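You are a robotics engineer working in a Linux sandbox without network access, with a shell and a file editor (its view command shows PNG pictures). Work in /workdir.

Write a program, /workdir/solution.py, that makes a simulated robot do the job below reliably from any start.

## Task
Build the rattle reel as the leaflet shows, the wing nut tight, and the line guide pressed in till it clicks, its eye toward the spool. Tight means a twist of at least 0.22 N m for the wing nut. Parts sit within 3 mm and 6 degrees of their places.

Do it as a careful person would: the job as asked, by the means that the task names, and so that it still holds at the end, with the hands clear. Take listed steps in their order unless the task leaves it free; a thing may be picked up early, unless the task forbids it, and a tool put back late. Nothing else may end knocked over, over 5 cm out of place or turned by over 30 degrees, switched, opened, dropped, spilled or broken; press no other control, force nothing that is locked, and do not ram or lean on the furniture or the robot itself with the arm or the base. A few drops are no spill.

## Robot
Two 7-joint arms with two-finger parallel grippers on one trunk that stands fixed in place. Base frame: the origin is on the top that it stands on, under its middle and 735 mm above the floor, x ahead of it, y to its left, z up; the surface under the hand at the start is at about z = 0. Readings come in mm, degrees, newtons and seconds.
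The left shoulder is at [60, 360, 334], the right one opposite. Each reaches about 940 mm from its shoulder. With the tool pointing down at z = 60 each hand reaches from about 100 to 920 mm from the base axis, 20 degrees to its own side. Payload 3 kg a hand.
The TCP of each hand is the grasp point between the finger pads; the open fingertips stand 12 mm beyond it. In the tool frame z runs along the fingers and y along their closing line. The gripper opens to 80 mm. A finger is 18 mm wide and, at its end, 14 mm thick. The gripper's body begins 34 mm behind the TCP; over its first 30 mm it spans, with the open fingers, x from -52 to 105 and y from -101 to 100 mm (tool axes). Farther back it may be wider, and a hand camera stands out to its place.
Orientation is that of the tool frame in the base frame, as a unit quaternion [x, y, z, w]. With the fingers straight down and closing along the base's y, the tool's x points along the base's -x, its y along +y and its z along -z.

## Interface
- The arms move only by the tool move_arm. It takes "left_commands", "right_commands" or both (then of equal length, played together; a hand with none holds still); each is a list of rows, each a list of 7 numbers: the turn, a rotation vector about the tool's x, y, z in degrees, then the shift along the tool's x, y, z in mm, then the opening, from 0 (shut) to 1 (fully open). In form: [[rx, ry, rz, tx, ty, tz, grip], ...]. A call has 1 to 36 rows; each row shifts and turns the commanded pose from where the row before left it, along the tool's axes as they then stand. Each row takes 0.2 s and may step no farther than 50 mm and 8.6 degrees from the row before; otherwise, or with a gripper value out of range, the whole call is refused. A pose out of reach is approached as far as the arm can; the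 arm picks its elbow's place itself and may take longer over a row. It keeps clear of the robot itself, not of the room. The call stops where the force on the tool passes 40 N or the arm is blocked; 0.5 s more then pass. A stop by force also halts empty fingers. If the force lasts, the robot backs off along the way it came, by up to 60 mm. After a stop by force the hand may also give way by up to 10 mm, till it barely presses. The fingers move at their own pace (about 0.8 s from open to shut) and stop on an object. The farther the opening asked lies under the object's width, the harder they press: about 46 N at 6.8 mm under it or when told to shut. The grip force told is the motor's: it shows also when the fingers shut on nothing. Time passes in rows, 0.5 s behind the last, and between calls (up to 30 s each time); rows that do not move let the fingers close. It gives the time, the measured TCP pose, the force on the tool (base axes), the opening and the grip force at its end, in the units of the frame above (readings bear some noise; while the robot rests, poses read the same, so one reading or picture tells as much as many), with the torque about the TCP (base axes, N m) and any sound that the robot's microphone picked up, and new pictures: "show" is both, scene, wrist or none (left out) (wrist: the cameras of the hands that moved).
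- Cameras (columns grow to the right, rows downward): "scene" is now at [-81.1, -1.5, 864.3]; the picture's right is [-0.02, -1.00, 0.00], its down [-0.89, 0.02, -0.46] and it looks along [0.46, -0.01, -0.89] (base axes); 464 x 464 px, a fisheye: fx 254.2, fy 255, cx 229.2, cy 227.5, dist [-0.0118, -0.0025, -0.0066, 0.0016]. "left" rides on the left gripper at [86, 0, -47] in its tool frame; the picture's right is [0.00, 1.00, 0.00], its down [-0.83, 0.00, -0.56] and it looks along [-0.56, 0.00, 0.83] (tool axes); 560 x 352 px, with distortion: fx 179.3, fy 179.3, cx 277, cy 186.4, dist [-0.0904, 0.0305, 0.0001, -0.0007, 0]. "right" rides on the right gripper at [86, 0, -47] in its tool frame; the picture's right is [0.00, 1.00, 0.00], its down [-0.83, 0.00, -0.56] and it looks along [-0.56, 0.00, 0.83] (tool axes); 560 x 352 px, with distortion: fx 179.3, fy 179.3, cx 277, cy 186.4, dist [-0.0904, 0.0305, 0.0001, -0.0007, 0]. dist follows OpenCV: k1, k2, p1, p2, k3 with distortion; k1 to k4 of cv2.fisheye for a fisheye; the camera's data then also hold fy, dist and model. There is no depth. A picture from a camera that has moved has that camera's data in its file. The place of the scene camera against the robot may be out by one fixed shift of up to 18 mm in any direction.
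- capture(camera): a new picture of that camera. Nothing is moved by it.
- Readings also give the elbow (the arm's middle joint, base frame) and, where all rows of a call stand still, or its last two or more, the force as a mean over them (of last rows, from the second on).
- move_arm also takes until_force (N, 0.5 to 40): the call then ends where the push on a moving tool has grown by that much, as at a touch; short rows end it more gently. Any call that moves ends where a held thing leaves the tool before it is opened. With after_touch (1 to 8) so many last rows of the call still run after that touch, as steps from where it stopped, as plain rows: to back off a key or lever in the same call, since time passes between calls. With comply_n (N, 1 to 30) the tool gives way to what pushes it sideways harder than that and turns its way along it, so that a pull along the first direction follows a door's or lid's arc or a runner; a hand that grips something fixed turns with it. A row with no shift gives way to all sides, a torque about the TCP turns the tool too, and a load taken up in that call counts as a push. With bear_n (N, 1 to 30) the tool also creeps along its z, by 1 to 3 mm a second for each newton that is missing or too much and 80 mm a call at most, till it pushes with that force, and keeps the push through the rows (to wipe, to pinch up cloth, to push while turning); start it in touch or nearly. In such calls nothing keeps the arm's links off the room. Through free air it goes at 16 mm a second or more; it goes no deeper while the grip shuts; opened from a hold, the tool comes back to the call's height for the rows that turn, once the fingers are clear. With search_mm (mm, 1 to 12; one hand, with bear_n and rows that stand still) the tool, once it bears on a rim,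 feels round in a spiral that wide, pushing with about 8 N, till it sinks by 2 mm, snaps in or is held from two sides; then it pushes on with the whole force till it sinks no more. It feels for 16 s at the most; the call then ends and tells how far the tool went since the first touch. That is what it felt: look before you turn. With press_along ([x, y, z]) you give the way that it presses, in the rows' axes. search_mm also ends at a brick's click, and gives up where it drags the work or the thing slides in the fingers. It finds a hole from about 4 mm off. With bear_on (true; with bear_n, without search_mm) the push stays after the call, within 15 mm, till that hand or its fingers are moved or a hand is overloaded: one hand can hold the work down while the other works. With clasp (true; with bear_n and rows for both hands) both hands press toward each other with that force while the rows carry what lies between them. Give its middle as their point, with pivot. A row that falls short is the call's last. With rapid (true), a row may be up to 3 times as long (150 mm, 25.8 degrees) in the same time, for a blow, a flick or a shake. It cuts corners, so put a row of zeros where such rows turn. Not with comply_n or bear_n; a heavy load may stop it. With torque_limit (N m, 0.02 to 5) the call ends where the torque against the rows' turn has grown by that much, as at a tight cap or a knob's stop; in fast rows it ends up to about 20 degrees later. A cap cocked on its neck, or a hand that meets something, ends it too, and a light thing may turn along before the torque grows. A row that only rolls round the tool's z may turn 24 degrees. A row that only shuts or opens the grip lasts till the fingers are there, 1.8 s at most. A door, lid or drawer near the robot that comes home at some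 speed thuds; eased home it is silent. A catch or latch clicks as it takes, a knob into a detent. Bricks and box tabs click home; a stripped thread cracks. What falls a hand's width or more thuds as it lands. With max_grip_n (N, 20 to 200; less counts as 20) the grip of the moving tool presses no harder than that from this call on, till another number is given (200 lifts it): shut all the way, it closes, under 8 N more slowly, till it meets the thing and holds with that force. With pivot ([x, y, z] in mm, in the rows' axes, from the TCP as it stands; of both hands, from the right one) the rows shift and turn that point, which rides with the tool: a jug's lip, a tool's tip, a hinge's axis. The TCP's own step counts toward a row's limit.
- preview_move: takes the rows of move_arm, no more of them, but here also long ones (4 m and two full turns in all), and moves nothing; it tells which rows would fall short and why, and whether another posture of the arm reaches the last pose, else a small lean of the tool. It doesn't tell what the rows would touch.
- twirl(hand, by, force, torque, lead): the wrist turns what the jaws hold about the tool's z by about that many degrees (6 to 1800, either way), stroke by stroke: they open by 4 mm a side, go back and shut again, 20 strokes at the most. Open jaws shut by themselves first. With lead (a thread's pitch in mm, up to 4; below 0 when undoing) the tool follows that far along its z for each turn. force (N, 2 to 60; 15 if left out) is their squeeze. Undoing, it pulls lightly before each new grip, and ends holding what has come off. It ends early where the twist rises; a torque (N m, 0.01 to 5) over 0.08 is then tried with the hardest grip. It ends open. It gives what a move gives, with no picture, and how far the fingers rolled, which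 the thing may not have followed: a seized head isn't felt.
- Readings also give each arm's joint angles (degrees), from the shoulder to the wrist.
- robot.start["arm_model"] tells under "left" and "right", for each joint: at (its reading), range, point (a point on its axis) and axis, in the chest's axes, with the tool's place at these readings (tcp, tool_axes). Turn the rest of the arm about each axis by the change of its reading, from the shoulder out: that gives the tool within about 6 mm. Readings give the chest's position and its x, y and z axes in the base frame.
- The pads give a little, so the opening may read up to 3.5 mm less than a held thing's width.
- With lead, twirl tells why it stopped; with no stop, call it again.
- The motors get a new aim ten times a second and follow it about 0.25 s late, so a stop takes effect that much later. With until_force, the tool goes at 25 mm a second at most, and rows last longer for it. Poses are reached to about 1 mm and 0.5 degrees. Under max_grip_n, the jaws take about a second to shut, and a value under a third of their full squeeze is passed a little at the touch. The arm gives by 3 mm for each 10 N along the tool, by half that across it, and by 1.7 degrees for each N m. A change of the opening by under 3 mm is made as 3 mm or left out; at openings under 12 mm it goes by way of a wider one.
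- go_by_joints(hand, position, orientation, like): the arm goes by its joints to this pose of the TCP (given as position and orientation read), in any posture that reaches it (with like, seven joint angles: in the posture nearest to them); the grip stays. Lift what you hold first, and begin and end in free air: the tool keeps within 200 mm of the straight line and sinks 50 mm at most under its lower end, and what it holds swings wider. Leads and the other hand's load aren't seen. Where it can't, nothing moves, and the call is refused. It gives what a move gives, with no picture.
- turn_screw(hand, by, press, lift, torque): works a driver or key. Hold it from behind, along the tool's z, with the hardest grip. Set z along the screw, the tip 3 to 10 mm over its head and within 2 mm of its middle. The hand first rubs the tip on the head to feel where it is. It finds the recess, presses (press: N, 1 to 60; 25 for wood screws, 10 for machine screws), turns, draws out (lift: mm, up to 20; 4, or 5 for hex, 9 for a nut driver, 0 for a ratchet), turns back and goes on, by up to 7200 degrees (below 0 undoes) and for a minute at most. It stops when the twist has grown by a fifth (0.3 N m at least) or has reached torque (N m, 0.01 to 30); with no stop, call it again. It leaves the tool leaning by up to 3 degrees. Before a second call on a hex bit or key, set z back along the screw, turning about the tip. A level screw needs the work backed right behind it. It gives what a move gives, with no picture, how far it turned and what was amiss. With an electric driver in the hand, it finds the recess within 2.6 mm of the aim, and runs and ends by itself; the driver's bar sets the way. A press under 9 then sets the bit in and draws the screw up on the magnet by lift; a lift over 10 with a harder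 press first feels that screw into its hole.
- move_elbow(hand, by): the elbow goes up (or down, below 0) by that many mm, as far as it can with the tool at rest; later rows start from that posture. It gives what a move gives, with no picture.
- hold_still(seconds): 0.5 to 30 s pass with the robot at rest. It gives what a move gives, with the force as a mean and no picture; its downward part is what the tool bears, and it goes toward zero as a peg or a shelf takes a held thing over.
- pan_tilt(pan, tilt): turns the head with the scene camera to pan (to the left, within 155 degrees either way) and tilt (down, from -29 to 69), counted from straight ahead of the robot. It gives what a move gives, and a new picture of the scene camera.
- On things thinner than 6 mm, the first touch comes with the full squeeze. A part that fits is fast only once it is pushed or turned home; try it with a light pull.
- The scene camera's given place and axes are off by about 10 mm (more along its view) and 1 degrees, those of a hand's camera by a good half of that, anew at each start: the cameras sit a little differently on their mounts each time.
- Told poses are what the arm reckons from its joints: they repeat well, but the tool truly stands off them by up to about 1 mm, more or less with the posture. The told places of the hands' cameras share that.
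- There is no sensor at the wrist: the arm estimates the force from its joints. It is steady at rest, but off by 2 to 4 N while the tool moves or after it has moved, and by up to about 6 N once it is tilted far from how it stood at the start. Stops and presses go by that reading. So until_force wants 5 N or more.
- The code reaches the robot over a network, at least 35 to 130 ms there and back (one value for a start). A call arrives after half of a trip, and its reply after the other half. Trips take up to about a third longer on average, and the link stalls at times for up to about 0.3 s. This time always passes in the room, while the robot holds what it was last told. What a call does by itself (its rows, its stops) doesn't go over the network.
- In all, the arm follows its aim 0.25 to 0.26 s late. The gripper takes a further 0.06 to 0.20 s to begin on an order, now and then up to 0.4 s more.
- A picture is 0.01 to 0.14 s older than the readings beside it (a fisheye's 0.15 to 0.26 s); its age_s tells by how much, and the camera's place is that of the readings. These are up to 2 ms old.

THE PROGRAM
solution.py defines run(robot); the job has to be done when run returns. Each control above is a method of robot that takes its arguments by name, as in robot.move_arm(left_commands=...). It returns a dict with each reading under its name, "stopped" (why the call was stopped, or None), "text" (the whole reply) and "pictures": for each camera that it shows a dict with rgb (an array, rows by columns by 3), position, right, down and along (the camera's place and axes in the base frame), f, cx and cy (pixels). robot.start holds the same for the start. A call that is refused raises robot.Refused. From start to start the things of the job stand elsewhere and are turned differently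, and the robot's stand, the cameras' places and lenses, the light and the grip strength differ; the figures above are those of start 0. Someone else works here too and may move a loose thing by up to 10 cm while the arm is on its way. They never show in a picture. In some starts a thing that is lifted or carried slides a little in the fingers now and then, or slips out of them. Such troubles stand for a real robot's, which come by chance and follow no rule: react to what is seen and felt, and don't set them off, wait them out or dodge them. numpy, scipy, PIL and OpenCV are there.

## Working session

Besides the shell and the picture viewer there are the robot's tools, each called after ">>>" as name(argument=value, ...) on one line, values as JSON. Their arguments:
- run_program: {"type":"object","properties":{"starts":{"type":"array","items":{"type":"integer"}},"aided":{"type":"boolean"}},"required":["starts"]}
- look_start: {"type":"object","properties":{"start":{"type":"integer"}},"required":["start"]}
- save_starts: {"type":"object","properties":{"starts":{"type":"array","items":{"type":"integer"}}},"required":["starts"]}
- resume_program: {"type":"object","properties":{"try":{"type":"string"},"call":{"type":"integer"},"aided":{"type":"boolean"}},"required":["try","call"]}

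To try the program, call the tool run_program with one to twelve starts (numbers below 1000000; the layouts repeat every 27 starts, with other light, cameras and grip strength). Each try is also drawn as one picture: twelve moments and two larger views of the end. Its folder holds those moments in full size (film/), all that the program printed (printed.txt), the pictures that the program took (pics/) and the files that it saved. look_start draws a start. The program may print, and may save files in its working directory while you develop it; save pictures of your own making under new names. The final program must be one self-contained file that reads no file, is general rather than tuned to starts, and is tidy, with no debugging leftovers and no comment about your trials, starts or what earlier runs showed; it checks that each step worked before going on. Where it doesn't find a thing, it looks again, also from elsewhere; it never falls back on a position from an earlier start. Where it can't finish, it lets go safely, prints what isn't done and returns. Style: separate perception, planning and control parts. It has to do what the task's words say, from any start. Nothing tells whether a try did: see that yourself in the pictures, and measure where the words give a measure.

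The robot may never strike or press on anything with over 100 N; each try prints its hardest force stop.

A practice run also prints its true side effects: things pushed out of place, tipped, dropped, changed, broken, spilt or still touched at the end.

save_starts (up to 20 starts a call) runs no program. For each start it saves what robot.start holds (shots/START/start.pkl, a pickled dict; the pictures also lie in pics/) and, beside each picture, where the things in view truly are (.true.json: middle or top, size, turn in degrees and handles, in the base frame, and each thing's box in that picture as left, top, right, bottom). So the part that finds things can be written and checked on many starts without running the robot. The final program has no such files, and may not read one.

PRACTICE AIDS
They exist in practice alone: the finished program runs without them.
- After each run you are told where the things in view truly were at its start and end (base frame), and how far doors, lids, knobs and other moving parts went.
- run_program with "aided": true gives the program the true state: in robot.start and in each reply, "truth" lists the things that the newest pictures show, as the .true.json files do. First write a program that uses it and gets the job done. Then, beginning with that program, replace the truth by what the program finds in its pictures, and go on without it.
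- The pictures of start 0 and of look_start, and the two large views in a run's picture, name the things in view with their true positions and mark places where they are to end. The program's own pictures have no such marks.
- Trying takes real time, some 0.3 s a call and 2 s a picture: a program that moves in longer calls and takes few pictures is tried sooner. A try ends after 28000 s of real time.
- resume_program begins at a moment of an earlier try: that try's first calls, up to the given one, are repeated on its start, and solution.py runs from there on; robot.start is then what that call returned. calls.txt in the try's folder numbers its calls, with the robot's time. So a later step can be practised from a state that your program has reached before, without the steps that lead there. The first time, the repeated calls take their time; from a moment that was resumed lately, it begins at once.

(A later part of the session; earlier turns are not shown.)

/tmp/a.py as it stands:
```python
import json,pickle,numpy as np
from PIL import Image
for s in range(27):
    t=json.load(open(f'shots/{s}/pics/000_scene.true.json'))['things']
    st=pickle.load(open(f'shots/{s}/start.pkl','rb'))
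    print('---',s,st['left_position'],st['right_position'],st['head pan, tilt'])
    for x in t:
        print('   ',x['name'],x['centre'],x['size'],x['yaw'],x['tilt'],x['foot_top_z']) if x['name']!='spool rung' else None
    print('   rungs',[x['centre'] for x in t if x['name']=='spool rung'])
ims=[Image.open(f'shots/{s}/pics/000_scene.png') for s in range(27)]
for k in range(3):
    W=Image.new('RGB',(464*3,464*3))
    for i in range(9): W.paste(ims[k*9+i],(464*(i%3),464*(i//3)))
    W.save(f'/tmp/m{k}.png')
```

```bash
cd /workdir; python3 /tmp/a.py > /tmp/all.txt; python3 - <<'E'
import json
for nm in ['red spool half','cream spool half','spool spacer','wing nut','reel leaflet','reel bell']:
    print(nm)
    for s in range(27):
        t=json.load(open(f'shots/{s}/pics/000_scene.true.json'))['things']
        print('  ',s,' | '.join('%d %d %d y%d t%d'%(*x['centre'],x['yaw'],x['tilt']) for x in t if x['name']==nm))
names=set()
for s in range(27):
    for x in json.load(open(f'shots/{s}/pics/000_scene.true.json'))['things']: names.add((x['name'],tuple(x['size'])))
print(names)
E
grep -E "bushing|washer|guide|rungs" /tmp/all.txt | sort | uniq -c; grep -- --- /tmp/all.txt | tail -14
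```

```text
red spool half
   0 176 -250 31 y-33 t10
   1 293 -30 34 y34 t0
   2 98 -134 34 y-145 t0
   3 144 -69 34 y-45 t0
   4 168 -266 29 y-48 t8
   5 144 -69 34 y-45 t0
   6 144 -69 34 y-45 t0
   7 224 -312 30 y-63 t9
   8 84 -117 34 y-75 t0
   9 125 -203 30 y-31 t10
   10 76 -115 34 y-158 t0
   11 105 -176 31 y-142 t10
   12 91 -116 34 y53 t0
   13 89 -147 33 y-134 t12
   14 139 -115 34 y-131 t0
   15 142 -231 30 y11 t9
   16 91 -160 31 y-41 t11
   17 115 -99 34 y73 t0
   18 93 -127 34 y61 t0
   19 127 -104 34 y-32 t0
   20 144 -69 34 y-45 t0
   21 144 -69 34 y-45 t0
   22 92 -133 34 y10 t0
   23 222 -291 31 y-129 t11
   24 130 -124 34 y-69 t0
   25 137 -237 29 y-34 t8
   26 79 -111 34 y-89 t0
cream spool half
   0 238 26 24 y-45 t0
   1 178 69 24 y-49 t0
   2 181 23 24 y-179 t0
   3 251 12 24 y63 t0
   4 267 -8 24 y48 t0
   5 238 26 24 y-45 t0
   6 238 26 24 y-45 t0
   7 193 -2 24 y-71 t0
   8 210 36 24 y-173 t0
   9 240 -7 24 y134 t0
   10 194 84 24 y134 t0
   11 173 67 24 y134 t0
   12 215 -308 19 y-101 t8
   13 262 -19 24 y-136 t0
   14 183 16 24 y139 t0
   15 238 26 24 y-45 t0
   16 238 26 24 y-45 t0
   17 238 26 24 y-45 t0
   18 238 26 24 y-45 t0
   19 238 26 24 y-45 t0
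   20 238 26 24 y-45 t0
   21 238 26 24 y-45 t0
   22 242 -14 24 y47 t0
   23 238 26 24 y-45 t0
   24 220 46 24 y58 t0
   25 238 26 24 y-45 t0
   26 238 26 24 y-45 t0
spool spacer
   0 
   1 149 -185 18 y-154 t0
   2 180 -211 18 y25 t0
   3 327 -105 18 y92 t0
   4 146 -94 18 y60 t0
   5 320 -19 18 y29 t0
   6 339 -129 18 y-168 t0
   7 449 -107 18 y44 t0
   8 298 -104 18 y158 t0
   9 294 -387 6 y127 t180
   10 629 -215 6 y-51 t0
   11 192 -129 18 y-110 t0
   12 414 -279 18 y-161 t0
   13 374 -274 18 y-156 t0
   14 245 -275 18 y-43 t0
   15 545 -441 6 y135 t0
   16 197 -92 18 y-38 t0
   17 435 -220 18 y-35 t0
   18 269 -63 18 y17 t0
   19 347 -302 18 y150 t0
   20 402 -312 18 y-25 t0
   21 221 -260 18 y43 t0
   22 334 -113 18 y-45 t0
   23 386 -335 18 y121 t0
   24 600 -394 6 y-94 t0
   25 
   26 
wing nut
   0 497 -428 10 y123 t0
   1 399 -471 10 y147 t0
   2 598 -257 22 y-41 t0
   3 153 -182 22 y100 t0
   4 205 -109 22 y167 t0
   5 245 -256 22 y-33 t0
   6 327 -371 22 y62 t0
   7 410 -304 22 y91 t0
   8 215 -301 7 y122 t123
   9 250 -364 10 y-41 t0
   10 137 -202 10 y-28 t0
   11 470 -163 22 y-153 t0
   12 645 -257 10 y50 t0
   13 652 -253 10 y75 t0
   14 414 -311 22 y-150 t0
   15 402 -393 22 y-127 t0
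   16 335 -419 10 y-29 t0
   17 549 -365 10 y54 t0
   18 373 -466 10 y169 t0
   19 295 -409 10 y163 t0
   20 348 -444 10 y-156 t0
   21 354 -303 22 y-50 t0
   22 234 -267 22 y-57 t0
   23 577 -328 13 y108 t20
   24 484 -464 10 y-1 t0
   25 607 -260 22 y175 t0
   26 212 -307 10 y-170 t0
reel leaflet
   0 503 30 133 y-47 t0
   1 
   2 
   3 
   4 
   5 
   6 504 27 133 y-45 t0
   7 
   8 
   9 
   10 
   11 
   12 
   13 498 16 133 y-44 t0
   14 
   15 
   16 
   17 507 25 133 y-44 t0
   18 
   19 
   20 
   21 
   22 
   23 
   24 
   25 508 14 133 y-43 t0
   26 512 16 133 y-42 t0
reel bell
   0 479 -337 21 y136 t0 | 469 -466 9 y-80 t0 | 635 -277 9 y-77 t0
   1 535 -192 21 y104 t0 | 310 -346 21 y-41 t0 | 269 -358 9 y109 t0
   2 447 -351 21 y-158 t0 | 278 -351 7 y-29 t97 | 487 -441 9 y-96 t0
   3 345 -359 21 y97 t0 | 593 -319 7 y-118 t97 | 393 -189 21 y-91 t0
   4 619 -227 9 y103 t0 | 395 -190 21 y75 t0 | 523 -182 21 y110 t0
   5 336 -397 9 y113 t0 | 554 -369 9 y-18 t0 | 467 -452 9 y113 t0
   6 171 -267 7 y-179 t97 | 301 -409 9 y-159 t0
   7 157 -233 9 y-77 t0 | 345 -447 7 y-78 t97 | 405 -242 21 y-53 t0
   8 499 -160 21 y-64 t0 | 651 -296 9 y-45 t0 | 573 -366 9 y-25 t0
   9 609 -371 9 y37 t0 | 376 -475 9 y100 t0 | 599 -268 21 y-101 t0
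   10 332 -368 21 y-73 t0 | 438 -464 9 y98 t0 | 504 -428 9 y10 t0
   11 560 -344 9 y24 t0 | 296 -47 21 y-35 t0 | 308 -304 21 y-142 t0
   12 373 -179 21 y-130 t0 | 466 -142 21 y137 t0 | 320 -341 21 y33 t0
   13 361 -318 21 y84 t0 | 606 -231 9 y149 t0
   14 295 -118 21 y-152 t0 | 170 -267 9 y148 t0 | 249 -331 9 y-163 t0
   15 291 -373 9 y104 t0 | 444 -496 9 y2 t0 | 202 -307 9 y-167 t0
   16 501 -354 21 y54 t0 | 170 -264 9 y-70 t0 | 388 -406 21 y-81 t0
   17 249 -263 21 y-98 t0 | 490 -484 9 y-30 t0
   18 304 -368 9 y-87 t0 | 602 -257 21 y-78 t0 | 365 -331 21 y102 t0
   19 180 -206 21 y-168 t0 | 385 -462 9 y-68 t0 | 252 -269 21 y29 t0
   20 525 -184 21 y159 t0 | 491 -407 9 y-12 t0 | 561 -368 9 y-69 t0
   21 162 -261 9 y-127 t0 | 576 -249 21 y-111 t0 | 252 -356 7 y-64 t97
   22 499 -370 21 y-24 t0 | 576 -341 9 y-31 t0 | 408 -469 9 y46 t0
   23 454 -187 21 y-29 t0 | 373 -178 21 y53 t0 | 494 -334 21 y146 t0
   24 393 -464 7 y-158 t97 | 240 -265 21 y-116 t0 | 374 -279 21 y59 t0
   25 351 -327 21 y96 t0 | 421 -261 21 y124 t0 | 386 -58 21 y22 t0
   26 358 -314 21 y22 t0 | 532 -424 9 y63 t0 | 369 -451 9 y-103 t0
{('line guide', (13.0, 18.0, 61.0)), ('wing nut', (41.0, 18.0, 21.0)), ('spool spacer', (24.0, 23.0, 12.0)), ('red spool half', (104.0, 104.0, 44.0)), ('cream spool half', (104.0, 104.0, 24.0)), ('spool bushing', (13.0, 13.0, 69.0)), ('reel bell', (17.0, 17.0, 18.0)), ('drag washer', (26.0, 25.0, 3.0)), ('spool rung', (10.0, 10.0, 52.0)), ('reel leaflet', (420.0, 193.0, 265.0))}
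     27     drag washer [419.0, -153.0, 22.0] [26.0, 25.0, 3.0] -45.0 0 [20.0, 23.0]
     27     line guide [430.0, -411.0, 49.0] [13.0, 18.0, 61.0] -45.0 0 [18.0, 79.0]
     27     spool bushing [377.0, -111.0, 47.0] [13.0, 13.0, 69.0] -45.0 0 [12.0, 81.0]
     27    rungs [[451.0, -249.0, 42.0], [487.0, -284.0, 42.0], [522.0, -320.0, 42.0], [490.0, -210.0, 42.0], [525.0, -245.0, 42.0], [561.0, -281.0, 42.0]]
--- 13 [484.3, -22.7, 268.9] [454.7, -486.4, 267.3] [2.3, 52.9]
--- 14 [623.6, -108.8, 261.3] [397.0, -528.9, 326.5] [12.8, 68.8]
--- 15 [611.3, -7.3, 345.3] [404.9, -491.5, 360.3] [13.9, 52.9]
--- 16 [580.7, -112.2, 274.9] [407.0, -495.8, 357.1] [-37.6, 68.8]
--- 17 [484.1, -33.4, 336.7] [428.9, -452.4, 357.2] [0.7, 68.8]
--- 18 [510.3, -77.6, 273.0] [378.4, -441.4, 307.7] [13.3, 68.8]
--- 19 [548.8, -110.1, 301.8] [350.0, -418.3, 310.2] [17.5, 68.8]
--- 20 [556.8, -56.2, 351.9] [401.0, -437.2, 278.1] [8.0, 68.8]
--- 21 [529.9, -49.7, 347.9] [386.8, -581.0, 353.3] [-49.0, 47.6]
--- 22 [484.6, -18.3, 258.6] [343.6, -485.1, 305.4] [-15.4, 55.0]
--- 23 [555.7, -67.7, 331.8] [369.1, -428.8, 283.9] [-14.9, 67.7]
--- 24 [602.9, -106.7, 295.9] [315.4, -445.8, 357.8] [-41.9, 68.8]
--- 25 [483.7, -31.4, 259.7] [444.6, -505.1, 340.7] [-3.3, 56.0]
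--- 26 [666.0, -51.1, 275.4] [425.0, -544.2, 341.9] [16.4, 68.8]
```

View /tmp/m0.png

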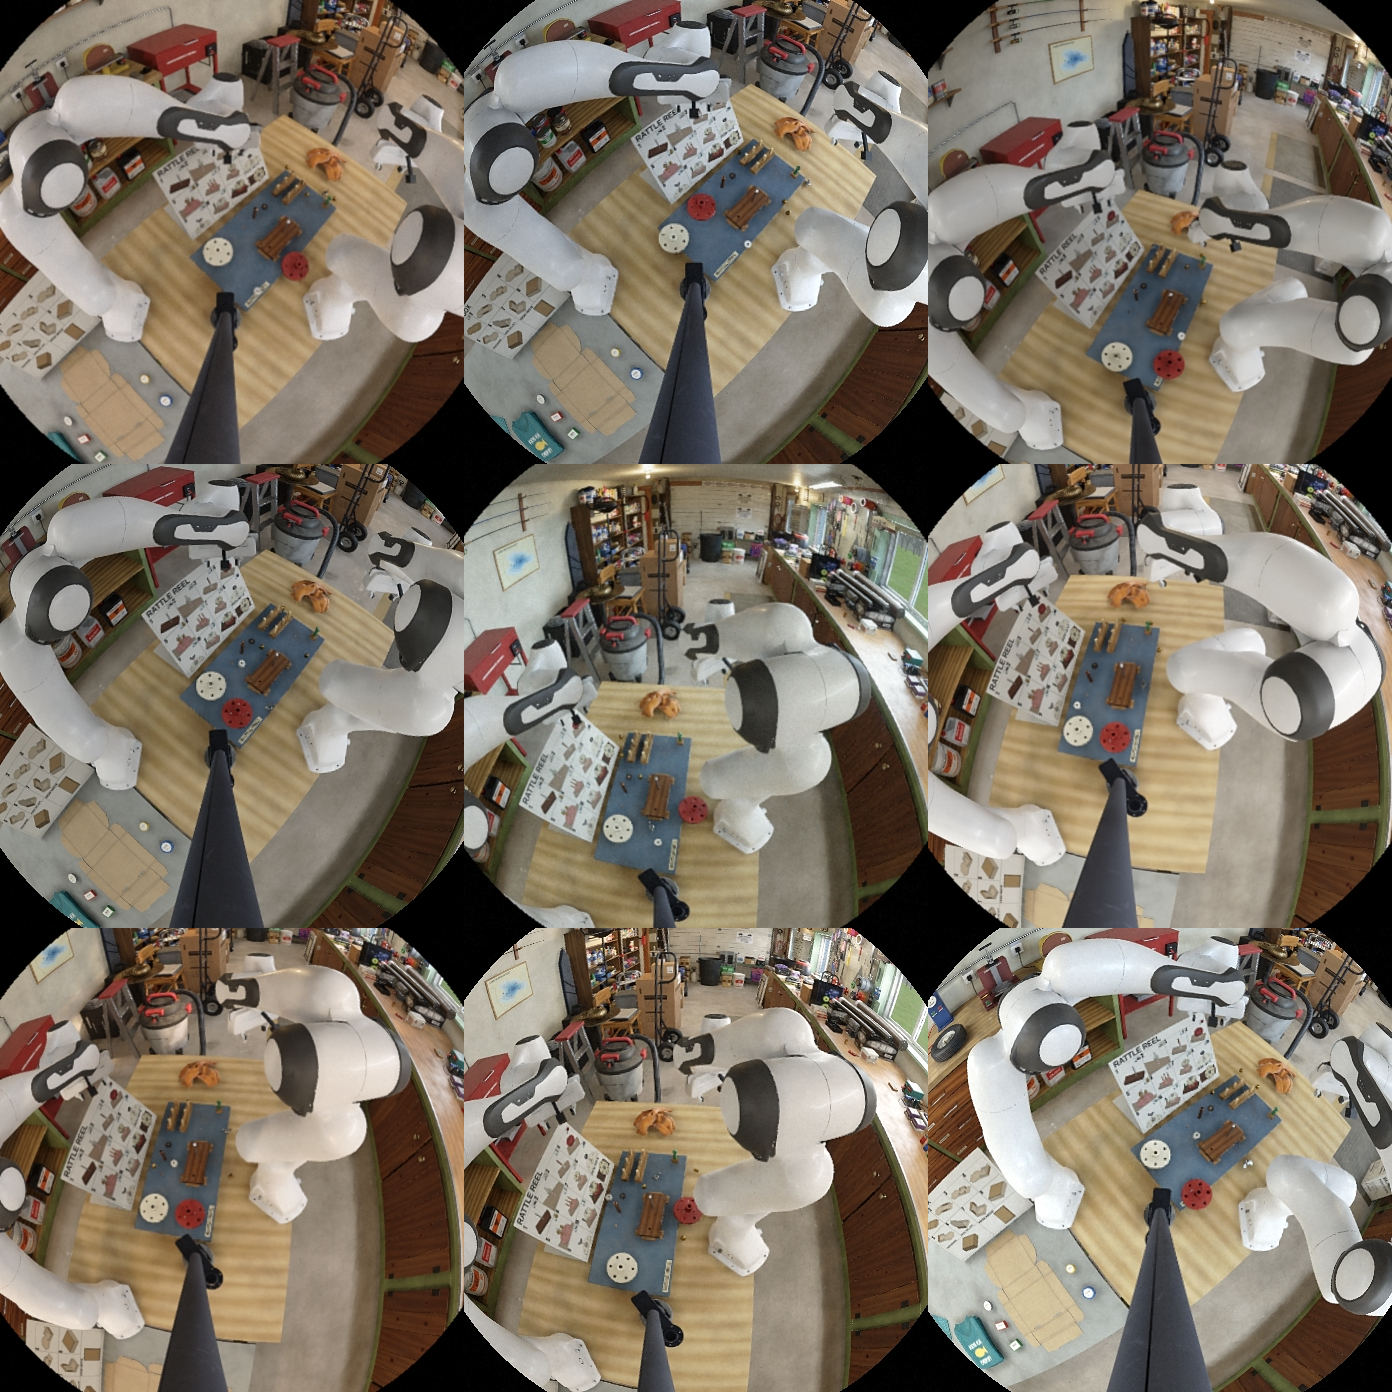

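```bash
mkdir -p /workdir/dev; cd /workdir; cat > dev/base0.py <<'E'
import numpy as np, cv2, pickle
from scipy.spatial.transform import Rotation as Rot
U=np.array([1,-1,0])/np.sqrt(2); V=np.array([1,1,0])/np.sqrt(2); Z=np.array([0,0,1.])
def W(u,v,z): return U*u+V*v+Z*z
def down(yaw,tilt=0):
    # yaw: heading the camera looks along; tilt: tool z leaned toward that heading
    R=Rot.from_euler('z',yaw,degrees=True).as_matrix()@np.diag([-1.,1,-1])
    return R@Rot.from_euler('y',-tilt,degrees=True).as_matrix()
class Ctl:
    def __init__(s,robot):
        s.r=robot; s.last=robot.start; s.grip={'left':1.,'right':1.}; s.n=0
    def pose(s,h):
        return np.array(s.last[h+'_position'],float),Rot.from_quat(s.last[h+'_orientation']).as_matrix()
    def rows(s,h,p,R,step=45,ang=8,g=None):
        p0,R0=s.pose(h)
        rv=Rot.from_matrix(R0.T@R).as_rotvec()
        n=max(1,int(np.ceil(max(np.linalg.norm(p-p0)/step,np.degrees(np.linalg.norm(rv))/ang))))
        rows=[];Rc=R0
        if g is not None: s.grip[h]=g
        for i in range(n):
            rows.append([*np.degrees(rv/n),*(Rc.T@((p-p0)/n)),s.grip[h]])
            Rc=Rc@Rot.from_rotvec(rv/n).as_matrix()
        return [[float(x) for x in r] for r in rows]
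    def go(s,h,p,R,step=45,g=None,**k):
        p=np.array(p,float)
        rows=s.rows(h,p,R,step,g=g)
        for i in range(0,len(rows),36):
            s.last=s.r.move_arm(**{h+'_commands':rows[i:i+36]},**k)
        q,Q=s.pose(h)
        print(h,'go',p.round(1),'err',(q-p).round(2),np.degrees(Rot.from_matrix(R.T@Q).as_rotvec()).round(2),s.last['stopped'],s.last[h+'_joint angles'],s.last[h+'_wrist_force'])
        return s.last
    def snap(s,h):
        r=s.r.capture(camera=h); s.n+=1
        return r['pictures'][h]
    def camgo(s,h,c,R):
        return s.go(h,np.array(c)-R@np.array([86,0,-47.]),R)
E
cat dev/base0.py > solution.py; cat >> solution.py <<'E'
def run(robot):
    c=Ctl(robot)
    p,R=c.pose('left')
    c.go('left',p+[0,0,80],R)
    c.go('left',W(300,170,340),down(45))
    print(c.last['text'])
    n=-V*np.cos(np.radians(27))+Z*np.sin(np.radians(27)); up=V*np.sin(np.radians(27))+Z*np.cos(np.radians(27))
    mid=W(334,348,133)
    c.camgo('left',mid+n*220+up*20,down(45,20)); c.snap('left')
    for du,dz in [(-130,70),(0,70),(130,70),(130,0),(0,0),(-130,0)]:
        c.camgo('left',mid+n*150+U*du+up*dz,down(45,20)); c.snap('left')
    r=robot.capture(camera='scene'); print(r['text'], r.keys())
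    c.go('left',W(200,150,250),down(45))
    for u,v in [(200,100),(330,40),(400,100)]:
        c.go('left',W(u,v,130),down(-45)); c.snap('left')
E
```

```text
(no output)
```

>>> run_program(starts=[0])

```text
start 0: the program ran to its end; ended at 20 s after 24 calls; force stops 0; side effects: none; picture: runs/004_start0/film.png
truly, at the start (base frame, mm): spool bushing middle [377.0, -111.0, 47.0], turned -45.0 degrees; red spool half middle [176.0, -250.0, 31.0], turned -33.0 degrees; cream spool half middle [238.0, 26.0, 24.0], turned -45.0 degrees; reel bell middle [479.0, -337.0, 21.0], turned 136.0 degrees; reel bell middle [469.0, -466.0, 9.0], turned -80.0 degrees; reel bell middle [635.0, -277.0, 9.0], turned -77.0 degrees; spool rung middle [451.0, -249.0, 42.0], turned -45.0 degrees; spool rung middle [487.0, -284.0, 42.0], turned -45.0 degrees; spool rung middle [522.0, -320.0, 42.0], turned -45.0 degrees; spool rung middle [490.0, -210.0, 42.0], turned -45.0 degrees; spool rung middle [525.0, -245.0, 42.0], turned -45.0 degrees; spool rung middle [561.0, -281.0, 42.0], turned -45.0 degrees; drag washer middle [419.0, -153.0, 22.0], turned -45.0 degrees; wing nut middle [497.0, -428.0, 10.0], turned 123.0 degrees; line guide middle [430.0, -411.0, 49.0], turned -45.0 degrees; reel leaflet middle [503.0, 30.0, 133.0], turned -47.0 degrees
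truly, at the end (base frame, mm): spool bushing middle [377.0, -111.0, 47.0], turned -45.0 degrees; red spool half middle [176.0, -250.0, 31.0], turned -33.0 degrees; cream spool half middle [238.0, 26.0, 24.0], turned -45.0 degrees; reel bell middle [479.0, -337.0, 21.0], turned 136.0 degrees; spool rung middle [451.0, -249.0, 42.0], turned -45.0 degrees; spool rung middle [487.0, -284.0, 42.0], turned -45.0 degrees; spool rung middle [522.0, -320.0, 42.0], turned -45.0 degrees; spool rung middle [490.0, -210.0, 42.0], turned -45.0 degrees; spool rung middle [525.0, -245.0, 42.0], turned -45.0 degrees; spool rung middle [561.0, -281.0, 42.0], turned -45.0 degrees; drag washer middle [419.0, -153.0, 22.0], turned -45.0 degrees; wing nut middle [497.0, -428.0, 10.0], turned 123.0 degrees; line guide middle [430.0, -411.0, 49.0], turned -45.0 degrees; reel bracket middle [288.0, -199.0, 70.0], turned -45.0 degrees; reel parts board middle [320.0, -168.0, 18.0], turned -45.0 degrees; reel leaflet middle [503.0, 30.0, 133.0], turned -47.0 degrees
 -91.9 340. ] err [-0.94  0.02 -0.2 ] [-0.02 -0.26 -0.18] None [45.0, -3.8, 13.8, 121.7, 0.7, 62.0, 103.7] [1.0, 3.2, 4.0]
time: 2.8
left_position: [331.4, -91.9, 339.8]
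left_orientation: [-0.384, 0.923, 0.001, 0.002]
left_wrist_force: [1.0, 3.2, 4.0]
left_wrist_torque: [-0.18, 0.28, -0.18]
left_width: 80.0
left_grasp_force: 0.0
left_joint angles: [45.0, -3.8, 13.8, 121.7, 0.7, 62.0, 103.7]
left_elbow: [88.1, 303.9, 655.0]
right_position: [375.0, -526.3, 342.1]
right_orientation: [0.0, 1.0, 0.0, 0.0]
right_wrist_force: [0.6, 0.1, -0.5]
right_wrist_torque: [-0.01, 0.05, 0.02]
right_width: 80.0
right_grasp_force: 0.1
right_joint angles: [-28.1, -35.0, 0.3, 150.6, 0.2, 64.5, -28.0]
right_elbow: [-40.0, -305.9, 639.9]
left joints allow a turn about the tool's z of: [310.0, -10.0]
chest position: [-0.0, 0.1, 334.1]
chest axes: [[1.0, 0.0, 0.0], [0.0, 1.0, 0.0], [0.0, 0.0, 1.0]]
head pan, tilt: [-1.1, 62.5]
left go [418.6 -53.8 235.9] err [ 0.63 -0.42 -1.65] [-0.37  0.25  0.32] None [43.1, 9.2, 11.3, 122.2, -26.0, 55.4, 115.2] [-2.5, 0.9, 2.4]
left go [386.8  98.3 248.7] err [-1.    0.3   0.38] [ 0.43 -0.01 -0.08] None [37.8, -15.3, 7.0, 149.4, -24.8, 47.9, 106.8] [-2.0, -0.3, 2.3]
left go [478.7   6.4 248.7] err [-0.02 -0.48 -0.92] [-0.46 -0.01 -0.08] None [36.9, 6.7, 8.5, 123.8, -26.5, 53.2, 107.3] [-3.0, 4.8, 2.0]
left go [570.6 -85.5 248.7] err [0.45 0.75 0.28] [ 0.05  0.32 -0.02] None [41.0, 27.4, 5.4, 93.5, -25.4, 61.9, 103.5] [-3.4, 0.6, 1.4]
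left go [ 548.2 -108.   186.3] err [-0.08 -0.18  0.15] [ 0.13 -0.15  0.08] None [43.8, 32.2, 5.1, 95.2, -27.6, 57.0, 109.2] [-1.9, 1.3, 2.5]
left go [456.3 -16.1 186.3] err [ 0.05  0.1  -0.55] [ 0.38 -0.17  0.03] None [42.9, 12.5, 5.1, 126.0, -30.1, 46.3, 114.7] [-0.5, 0.0, 0.5]
left go [364.3  75.8 186.3] err [-0.03 -0.43  0.65] [-0.18 -0.13 -0.23] None [42.5, -6.5, 5.7, 150.4, -30.1, 41.4, 117.1] [-0.7, -0.5, 2.8]
taken dict_keys(['stopped', 'text', 'taken', 'pictures'])
left go [247.5 -35.4 250. ] err [-0.99 -0.14  1.3 ] [-0.17 -0.19  0.33] None [54.4, -12.6, 10.4, 145.4, 2.9, 47.1, 107.3] [-0.6, 0.7, 0.3]
left go [212.1 -70.7 130. ] err [-0.13 -0.69 -0.2 ] [ 0.11 -0.04  0.03] None [58.1, 6.7, 12.1, 145.8, -2.8, 27.6, 27.6] [0.3, 1.3, 2.6]
left go [ 261.6 -205.1  130. ] err [ 1.47  0.86 -0.6 ] [ 0.13  0.32 -0.08] None [62.5, 25.3, 7.8, 116.4, -5.0, 38.9, 28.6] [0.5, 1.8, 2.2]
left go [ 353.6 -212.1  130. ] err [-0.15  0.33  0.7 ] [ 0.    0.   -0.08] None [56.8, 31.0, 6.4, 106.3, -4.9, 42.9, 21.0] [-0.8, 0.9, 2.7]
```

```bash
cd /workdir; ls -R runs/004_start0 | head -80; cat runs/004_start0/calls.txt | cut -c1-200 | head -30; cat > dev/up.py <<'E'
import sys,cv2,numpy as np
# up.py out scale rot cols files...
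out=sys.argv[1]; sc=float(sys.argv[2]); rot=int(sys.argv[3]); cols=int(sys.argv[4])
ims=[]
for f in sys.argv[5:]:
    box=None
    if ':' in f:
        f,b=f.split(':'); box=[int(x) for x in b.split(',')]
    im=cv2.imread(f)
    if box: im=im[box[1]:box[3],box[0]:box[2]]
    if rot: im=im[::-1,::-1]
    im=cv2.resize(im,None,fx=sc,fy=sc,interpolation=cv2.INTER_CUBIC); ims.append(im)
h=max(i.shape[0] for i in ims); w=max(i.shape[1] for i in ims)
rows=(len(ims)+cols-1)//cols
M=np.zeros((h*rows,w*cols,3),np.uint8)
for k,i in enumerate(ims): M[k//cols*h:k//cols*h+i.shape[0],k%cols*w:k%cols*w+i.shape[1]]=i
cv2.imwrite(out,M)
E
```

```text
runs/004_start0:
calls.txt
film
film.png
pics
printed.txt
solution.py

runs/004_start0/film:
00_0s.png
01_0s.png
02_6s.png
03_6s.png
04_11s.png
05_11s.png
06_12s.png
07_12s.png
08_19s.png
09_19s.png
10_20s.png
11_20s.png

runs/004_start0/pics:
000_left.json
000_left.png
000_right.json
000_right.png
000_scene.json
000_scene.png
004_left.json
004_left.png
007_left.json
007_left.png
009_left.json
009_left.png
011_left.json
011_left.png
013_left.json
013_left.png
016_left.json
016_left.png
018_left.json
018_left.png
019_scene.json
019_scene.png
022_left.json
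022_left.png
025_left.json
025_left.png
027_left.json
027_left.png
1 1.0 s move_arm
2 2.8 s move_arm
3 4.2 s move_arm
4 4.3 s capture
5 5.7 s move_arm
6 5.8 s capture
7 7.0 s move_arm
8 7.1 s capture
9 8.3 s move_arm
10 8.4 s capture
11 9.6 s move_arm
12 9.7 s capture
13 10.9 s move_arm
14 11.0 s capture
15 12.3 s move_arm
16 12.4 s capture
17 12.5 s capture
18 13.9 s move_arm
19 17.0 s move_arm
20 17.1 s capture
21 18.5 s move_arm
22 18.6 s capture
23 19.9 s move_arm
24 20.0 s capture
```

```bash
cd /workdir; P=runs/004_start0/pics; python3 dev/up.py /tmp/a.png 3 1 1 $P/004_left.png; python3 dev/up.py /tmp/b.png 3 1 1 $P/007_left.png;python3 dev/up.py /tmp/c.png 3 1 1 $P/011_left.png
```

```text
(no output)
```

View /tmp/a.png

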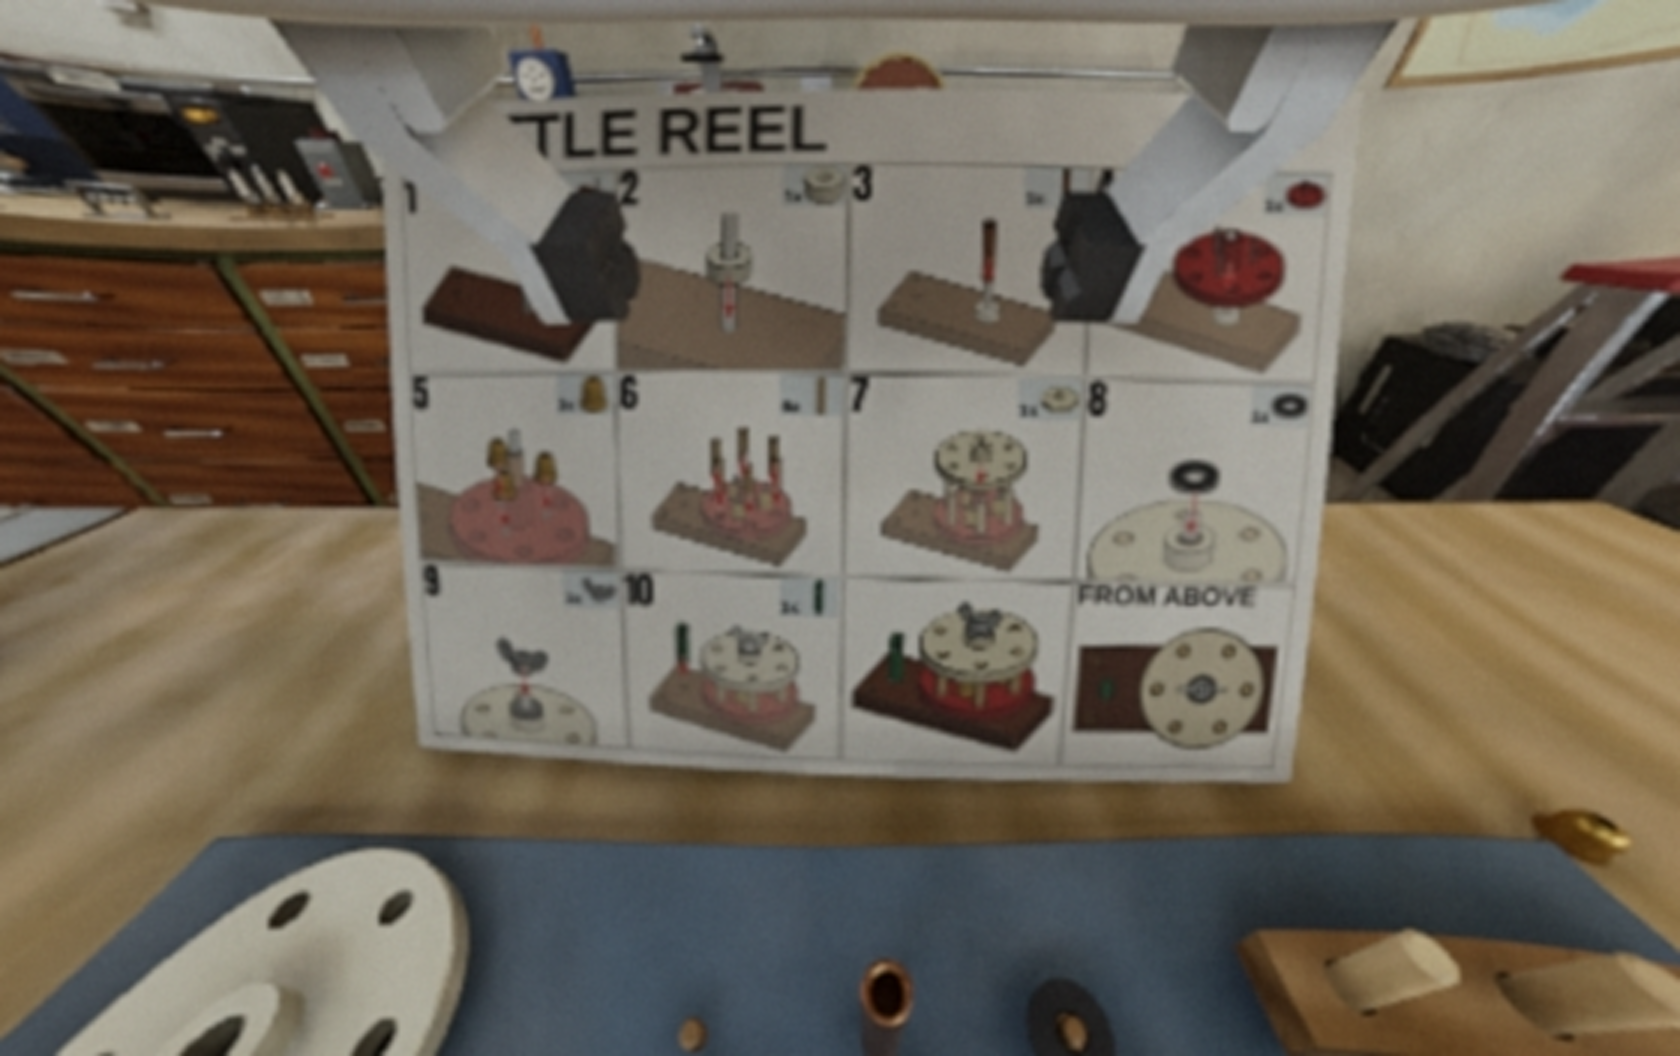

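View /workdir/runs/004_start0/film.png

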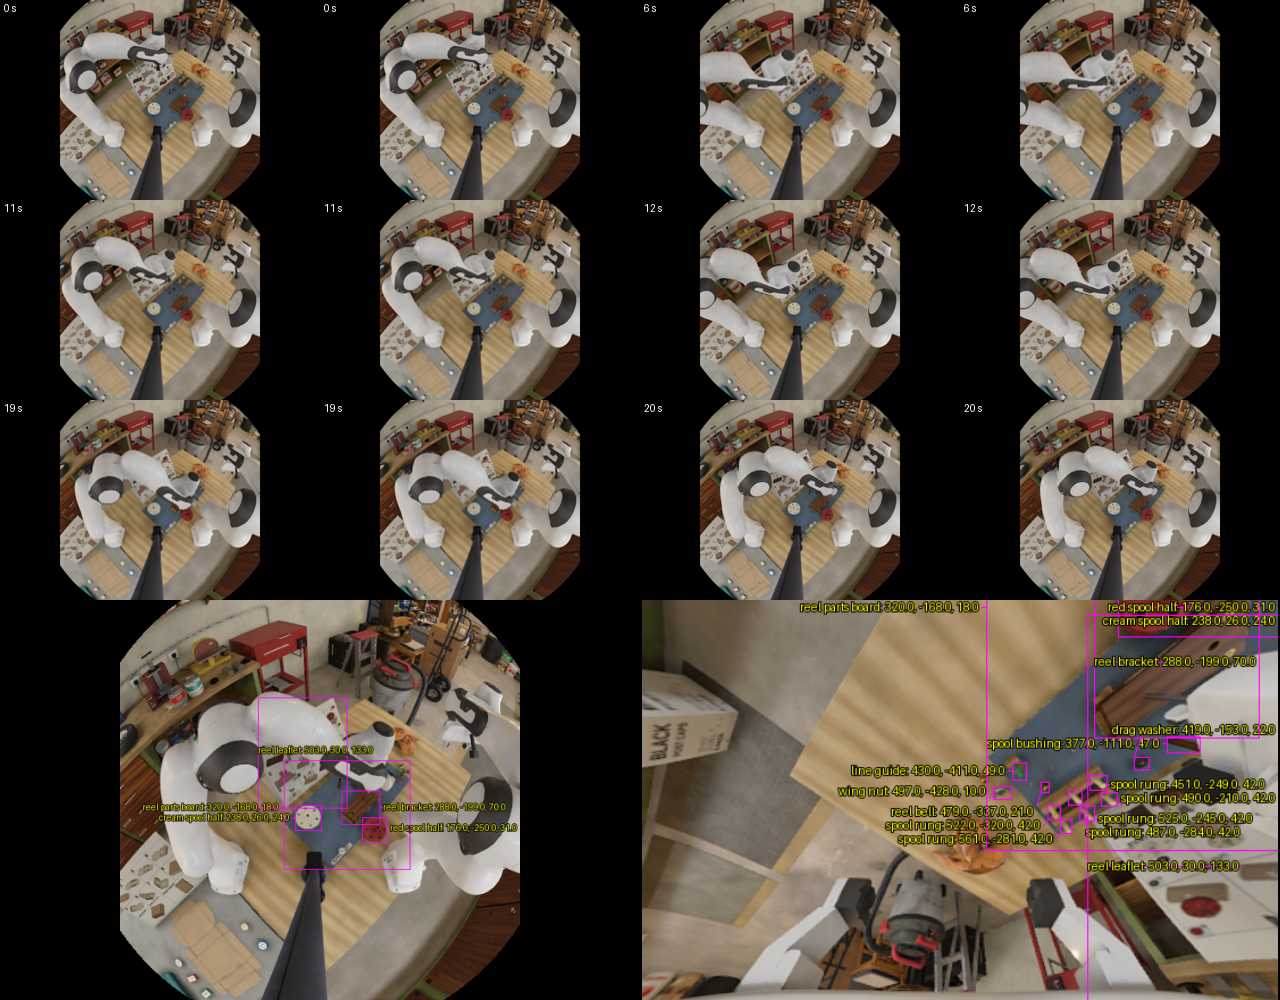

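```bash
cd /workdir; P=runs/004_start0/pics; python3 dev/up.py /tmp/a.png 4 1 1 $P/007_left.png:60,60,400,300; python3 dev/up.py /tmp/b.png 4 1 1 $P/009_left.png:90,40,470,300;python3 dev/up.py /tmp/c.png 4 1 1 $P/016_left.png:60,60,500,300
```

```text
(no output)
```

View /tmp/a.png

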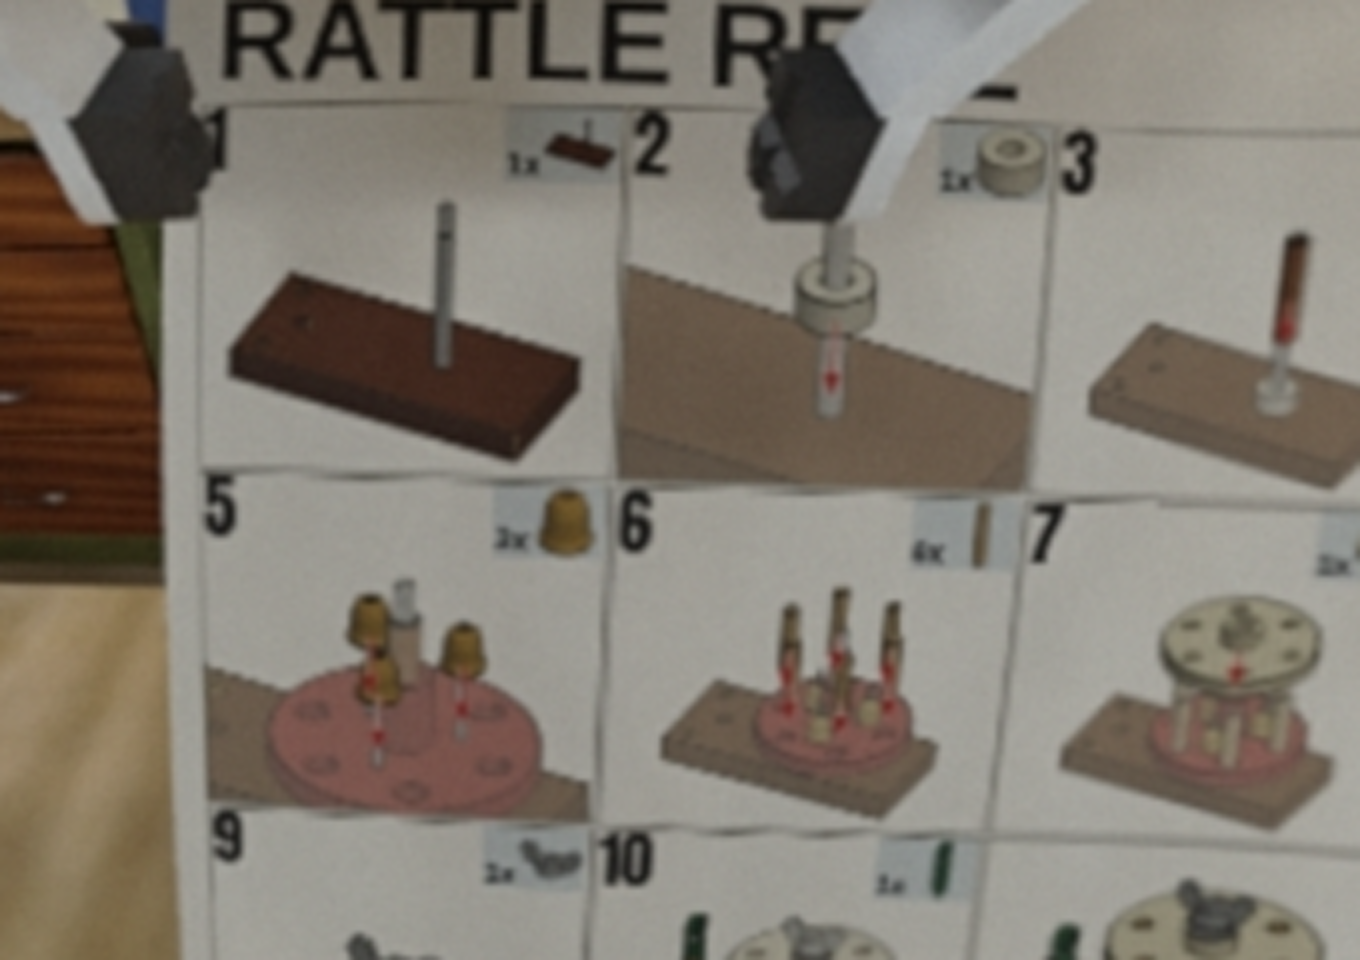

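View /tmp/b.png

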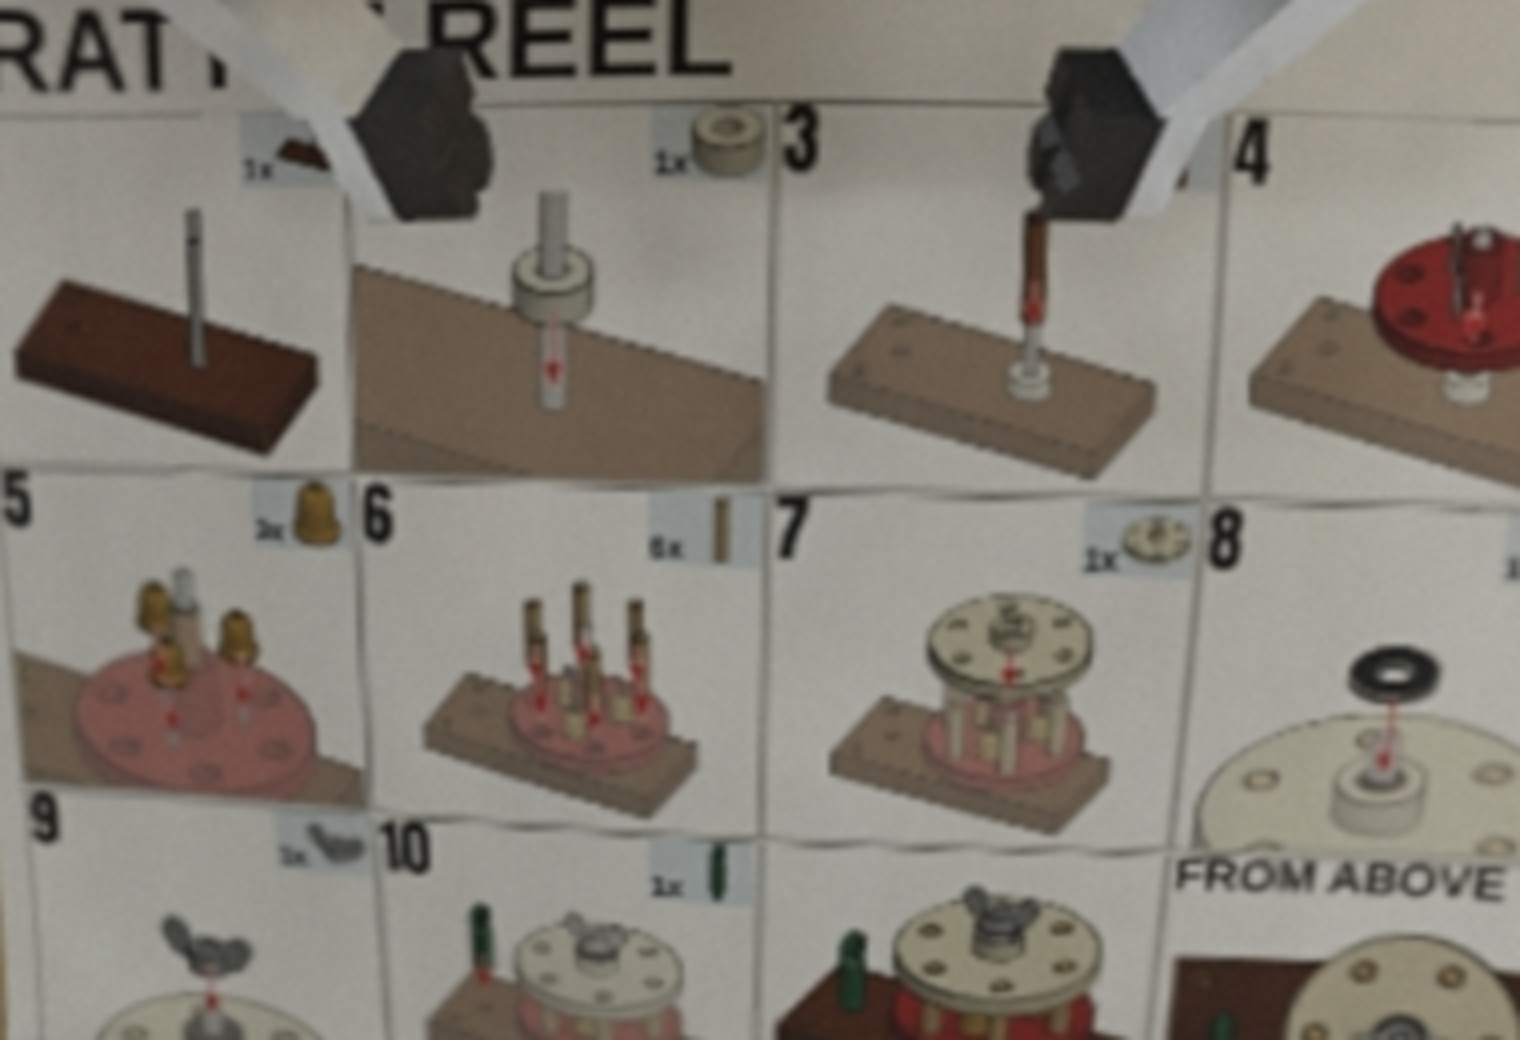

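View /tmp/c.png

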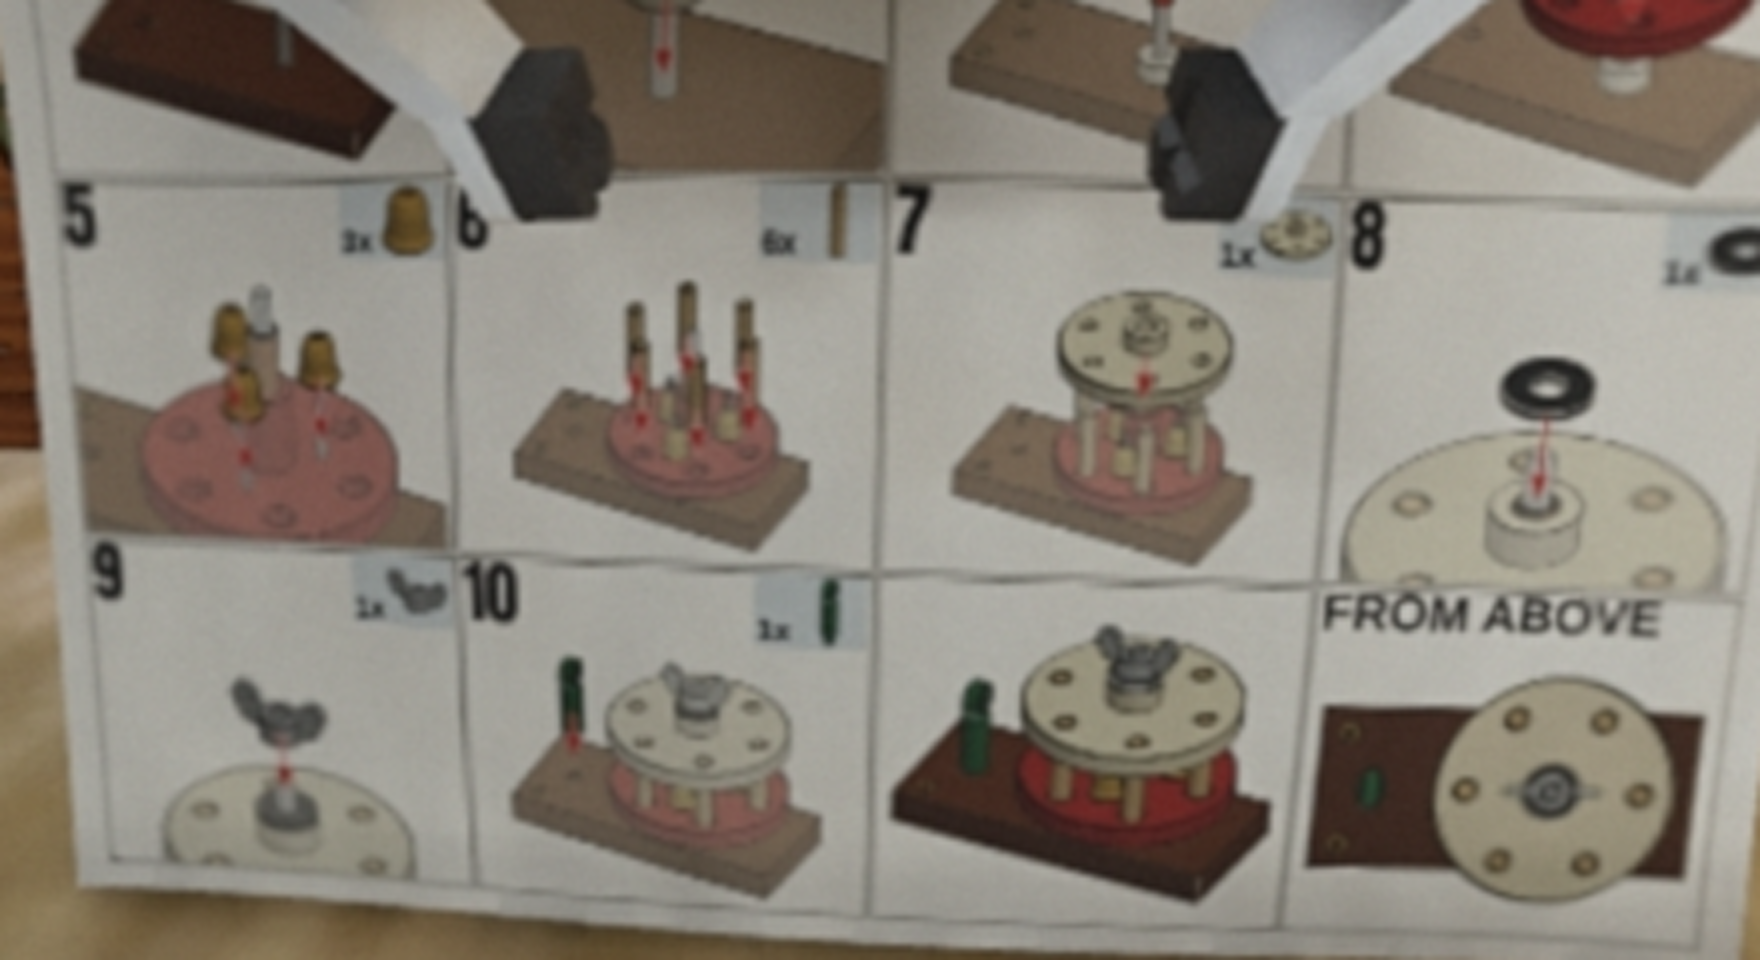

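```bash
cd /workdir; P=runs/004_start0/pics; python3 dev/up.py /tmp/a.png 3 1 1 $P/022_left.png; python3 dev/up.py /tmp/b.png 3 1 1 $P/025_left.png; ls $P | wc -l
```

```text
28
```

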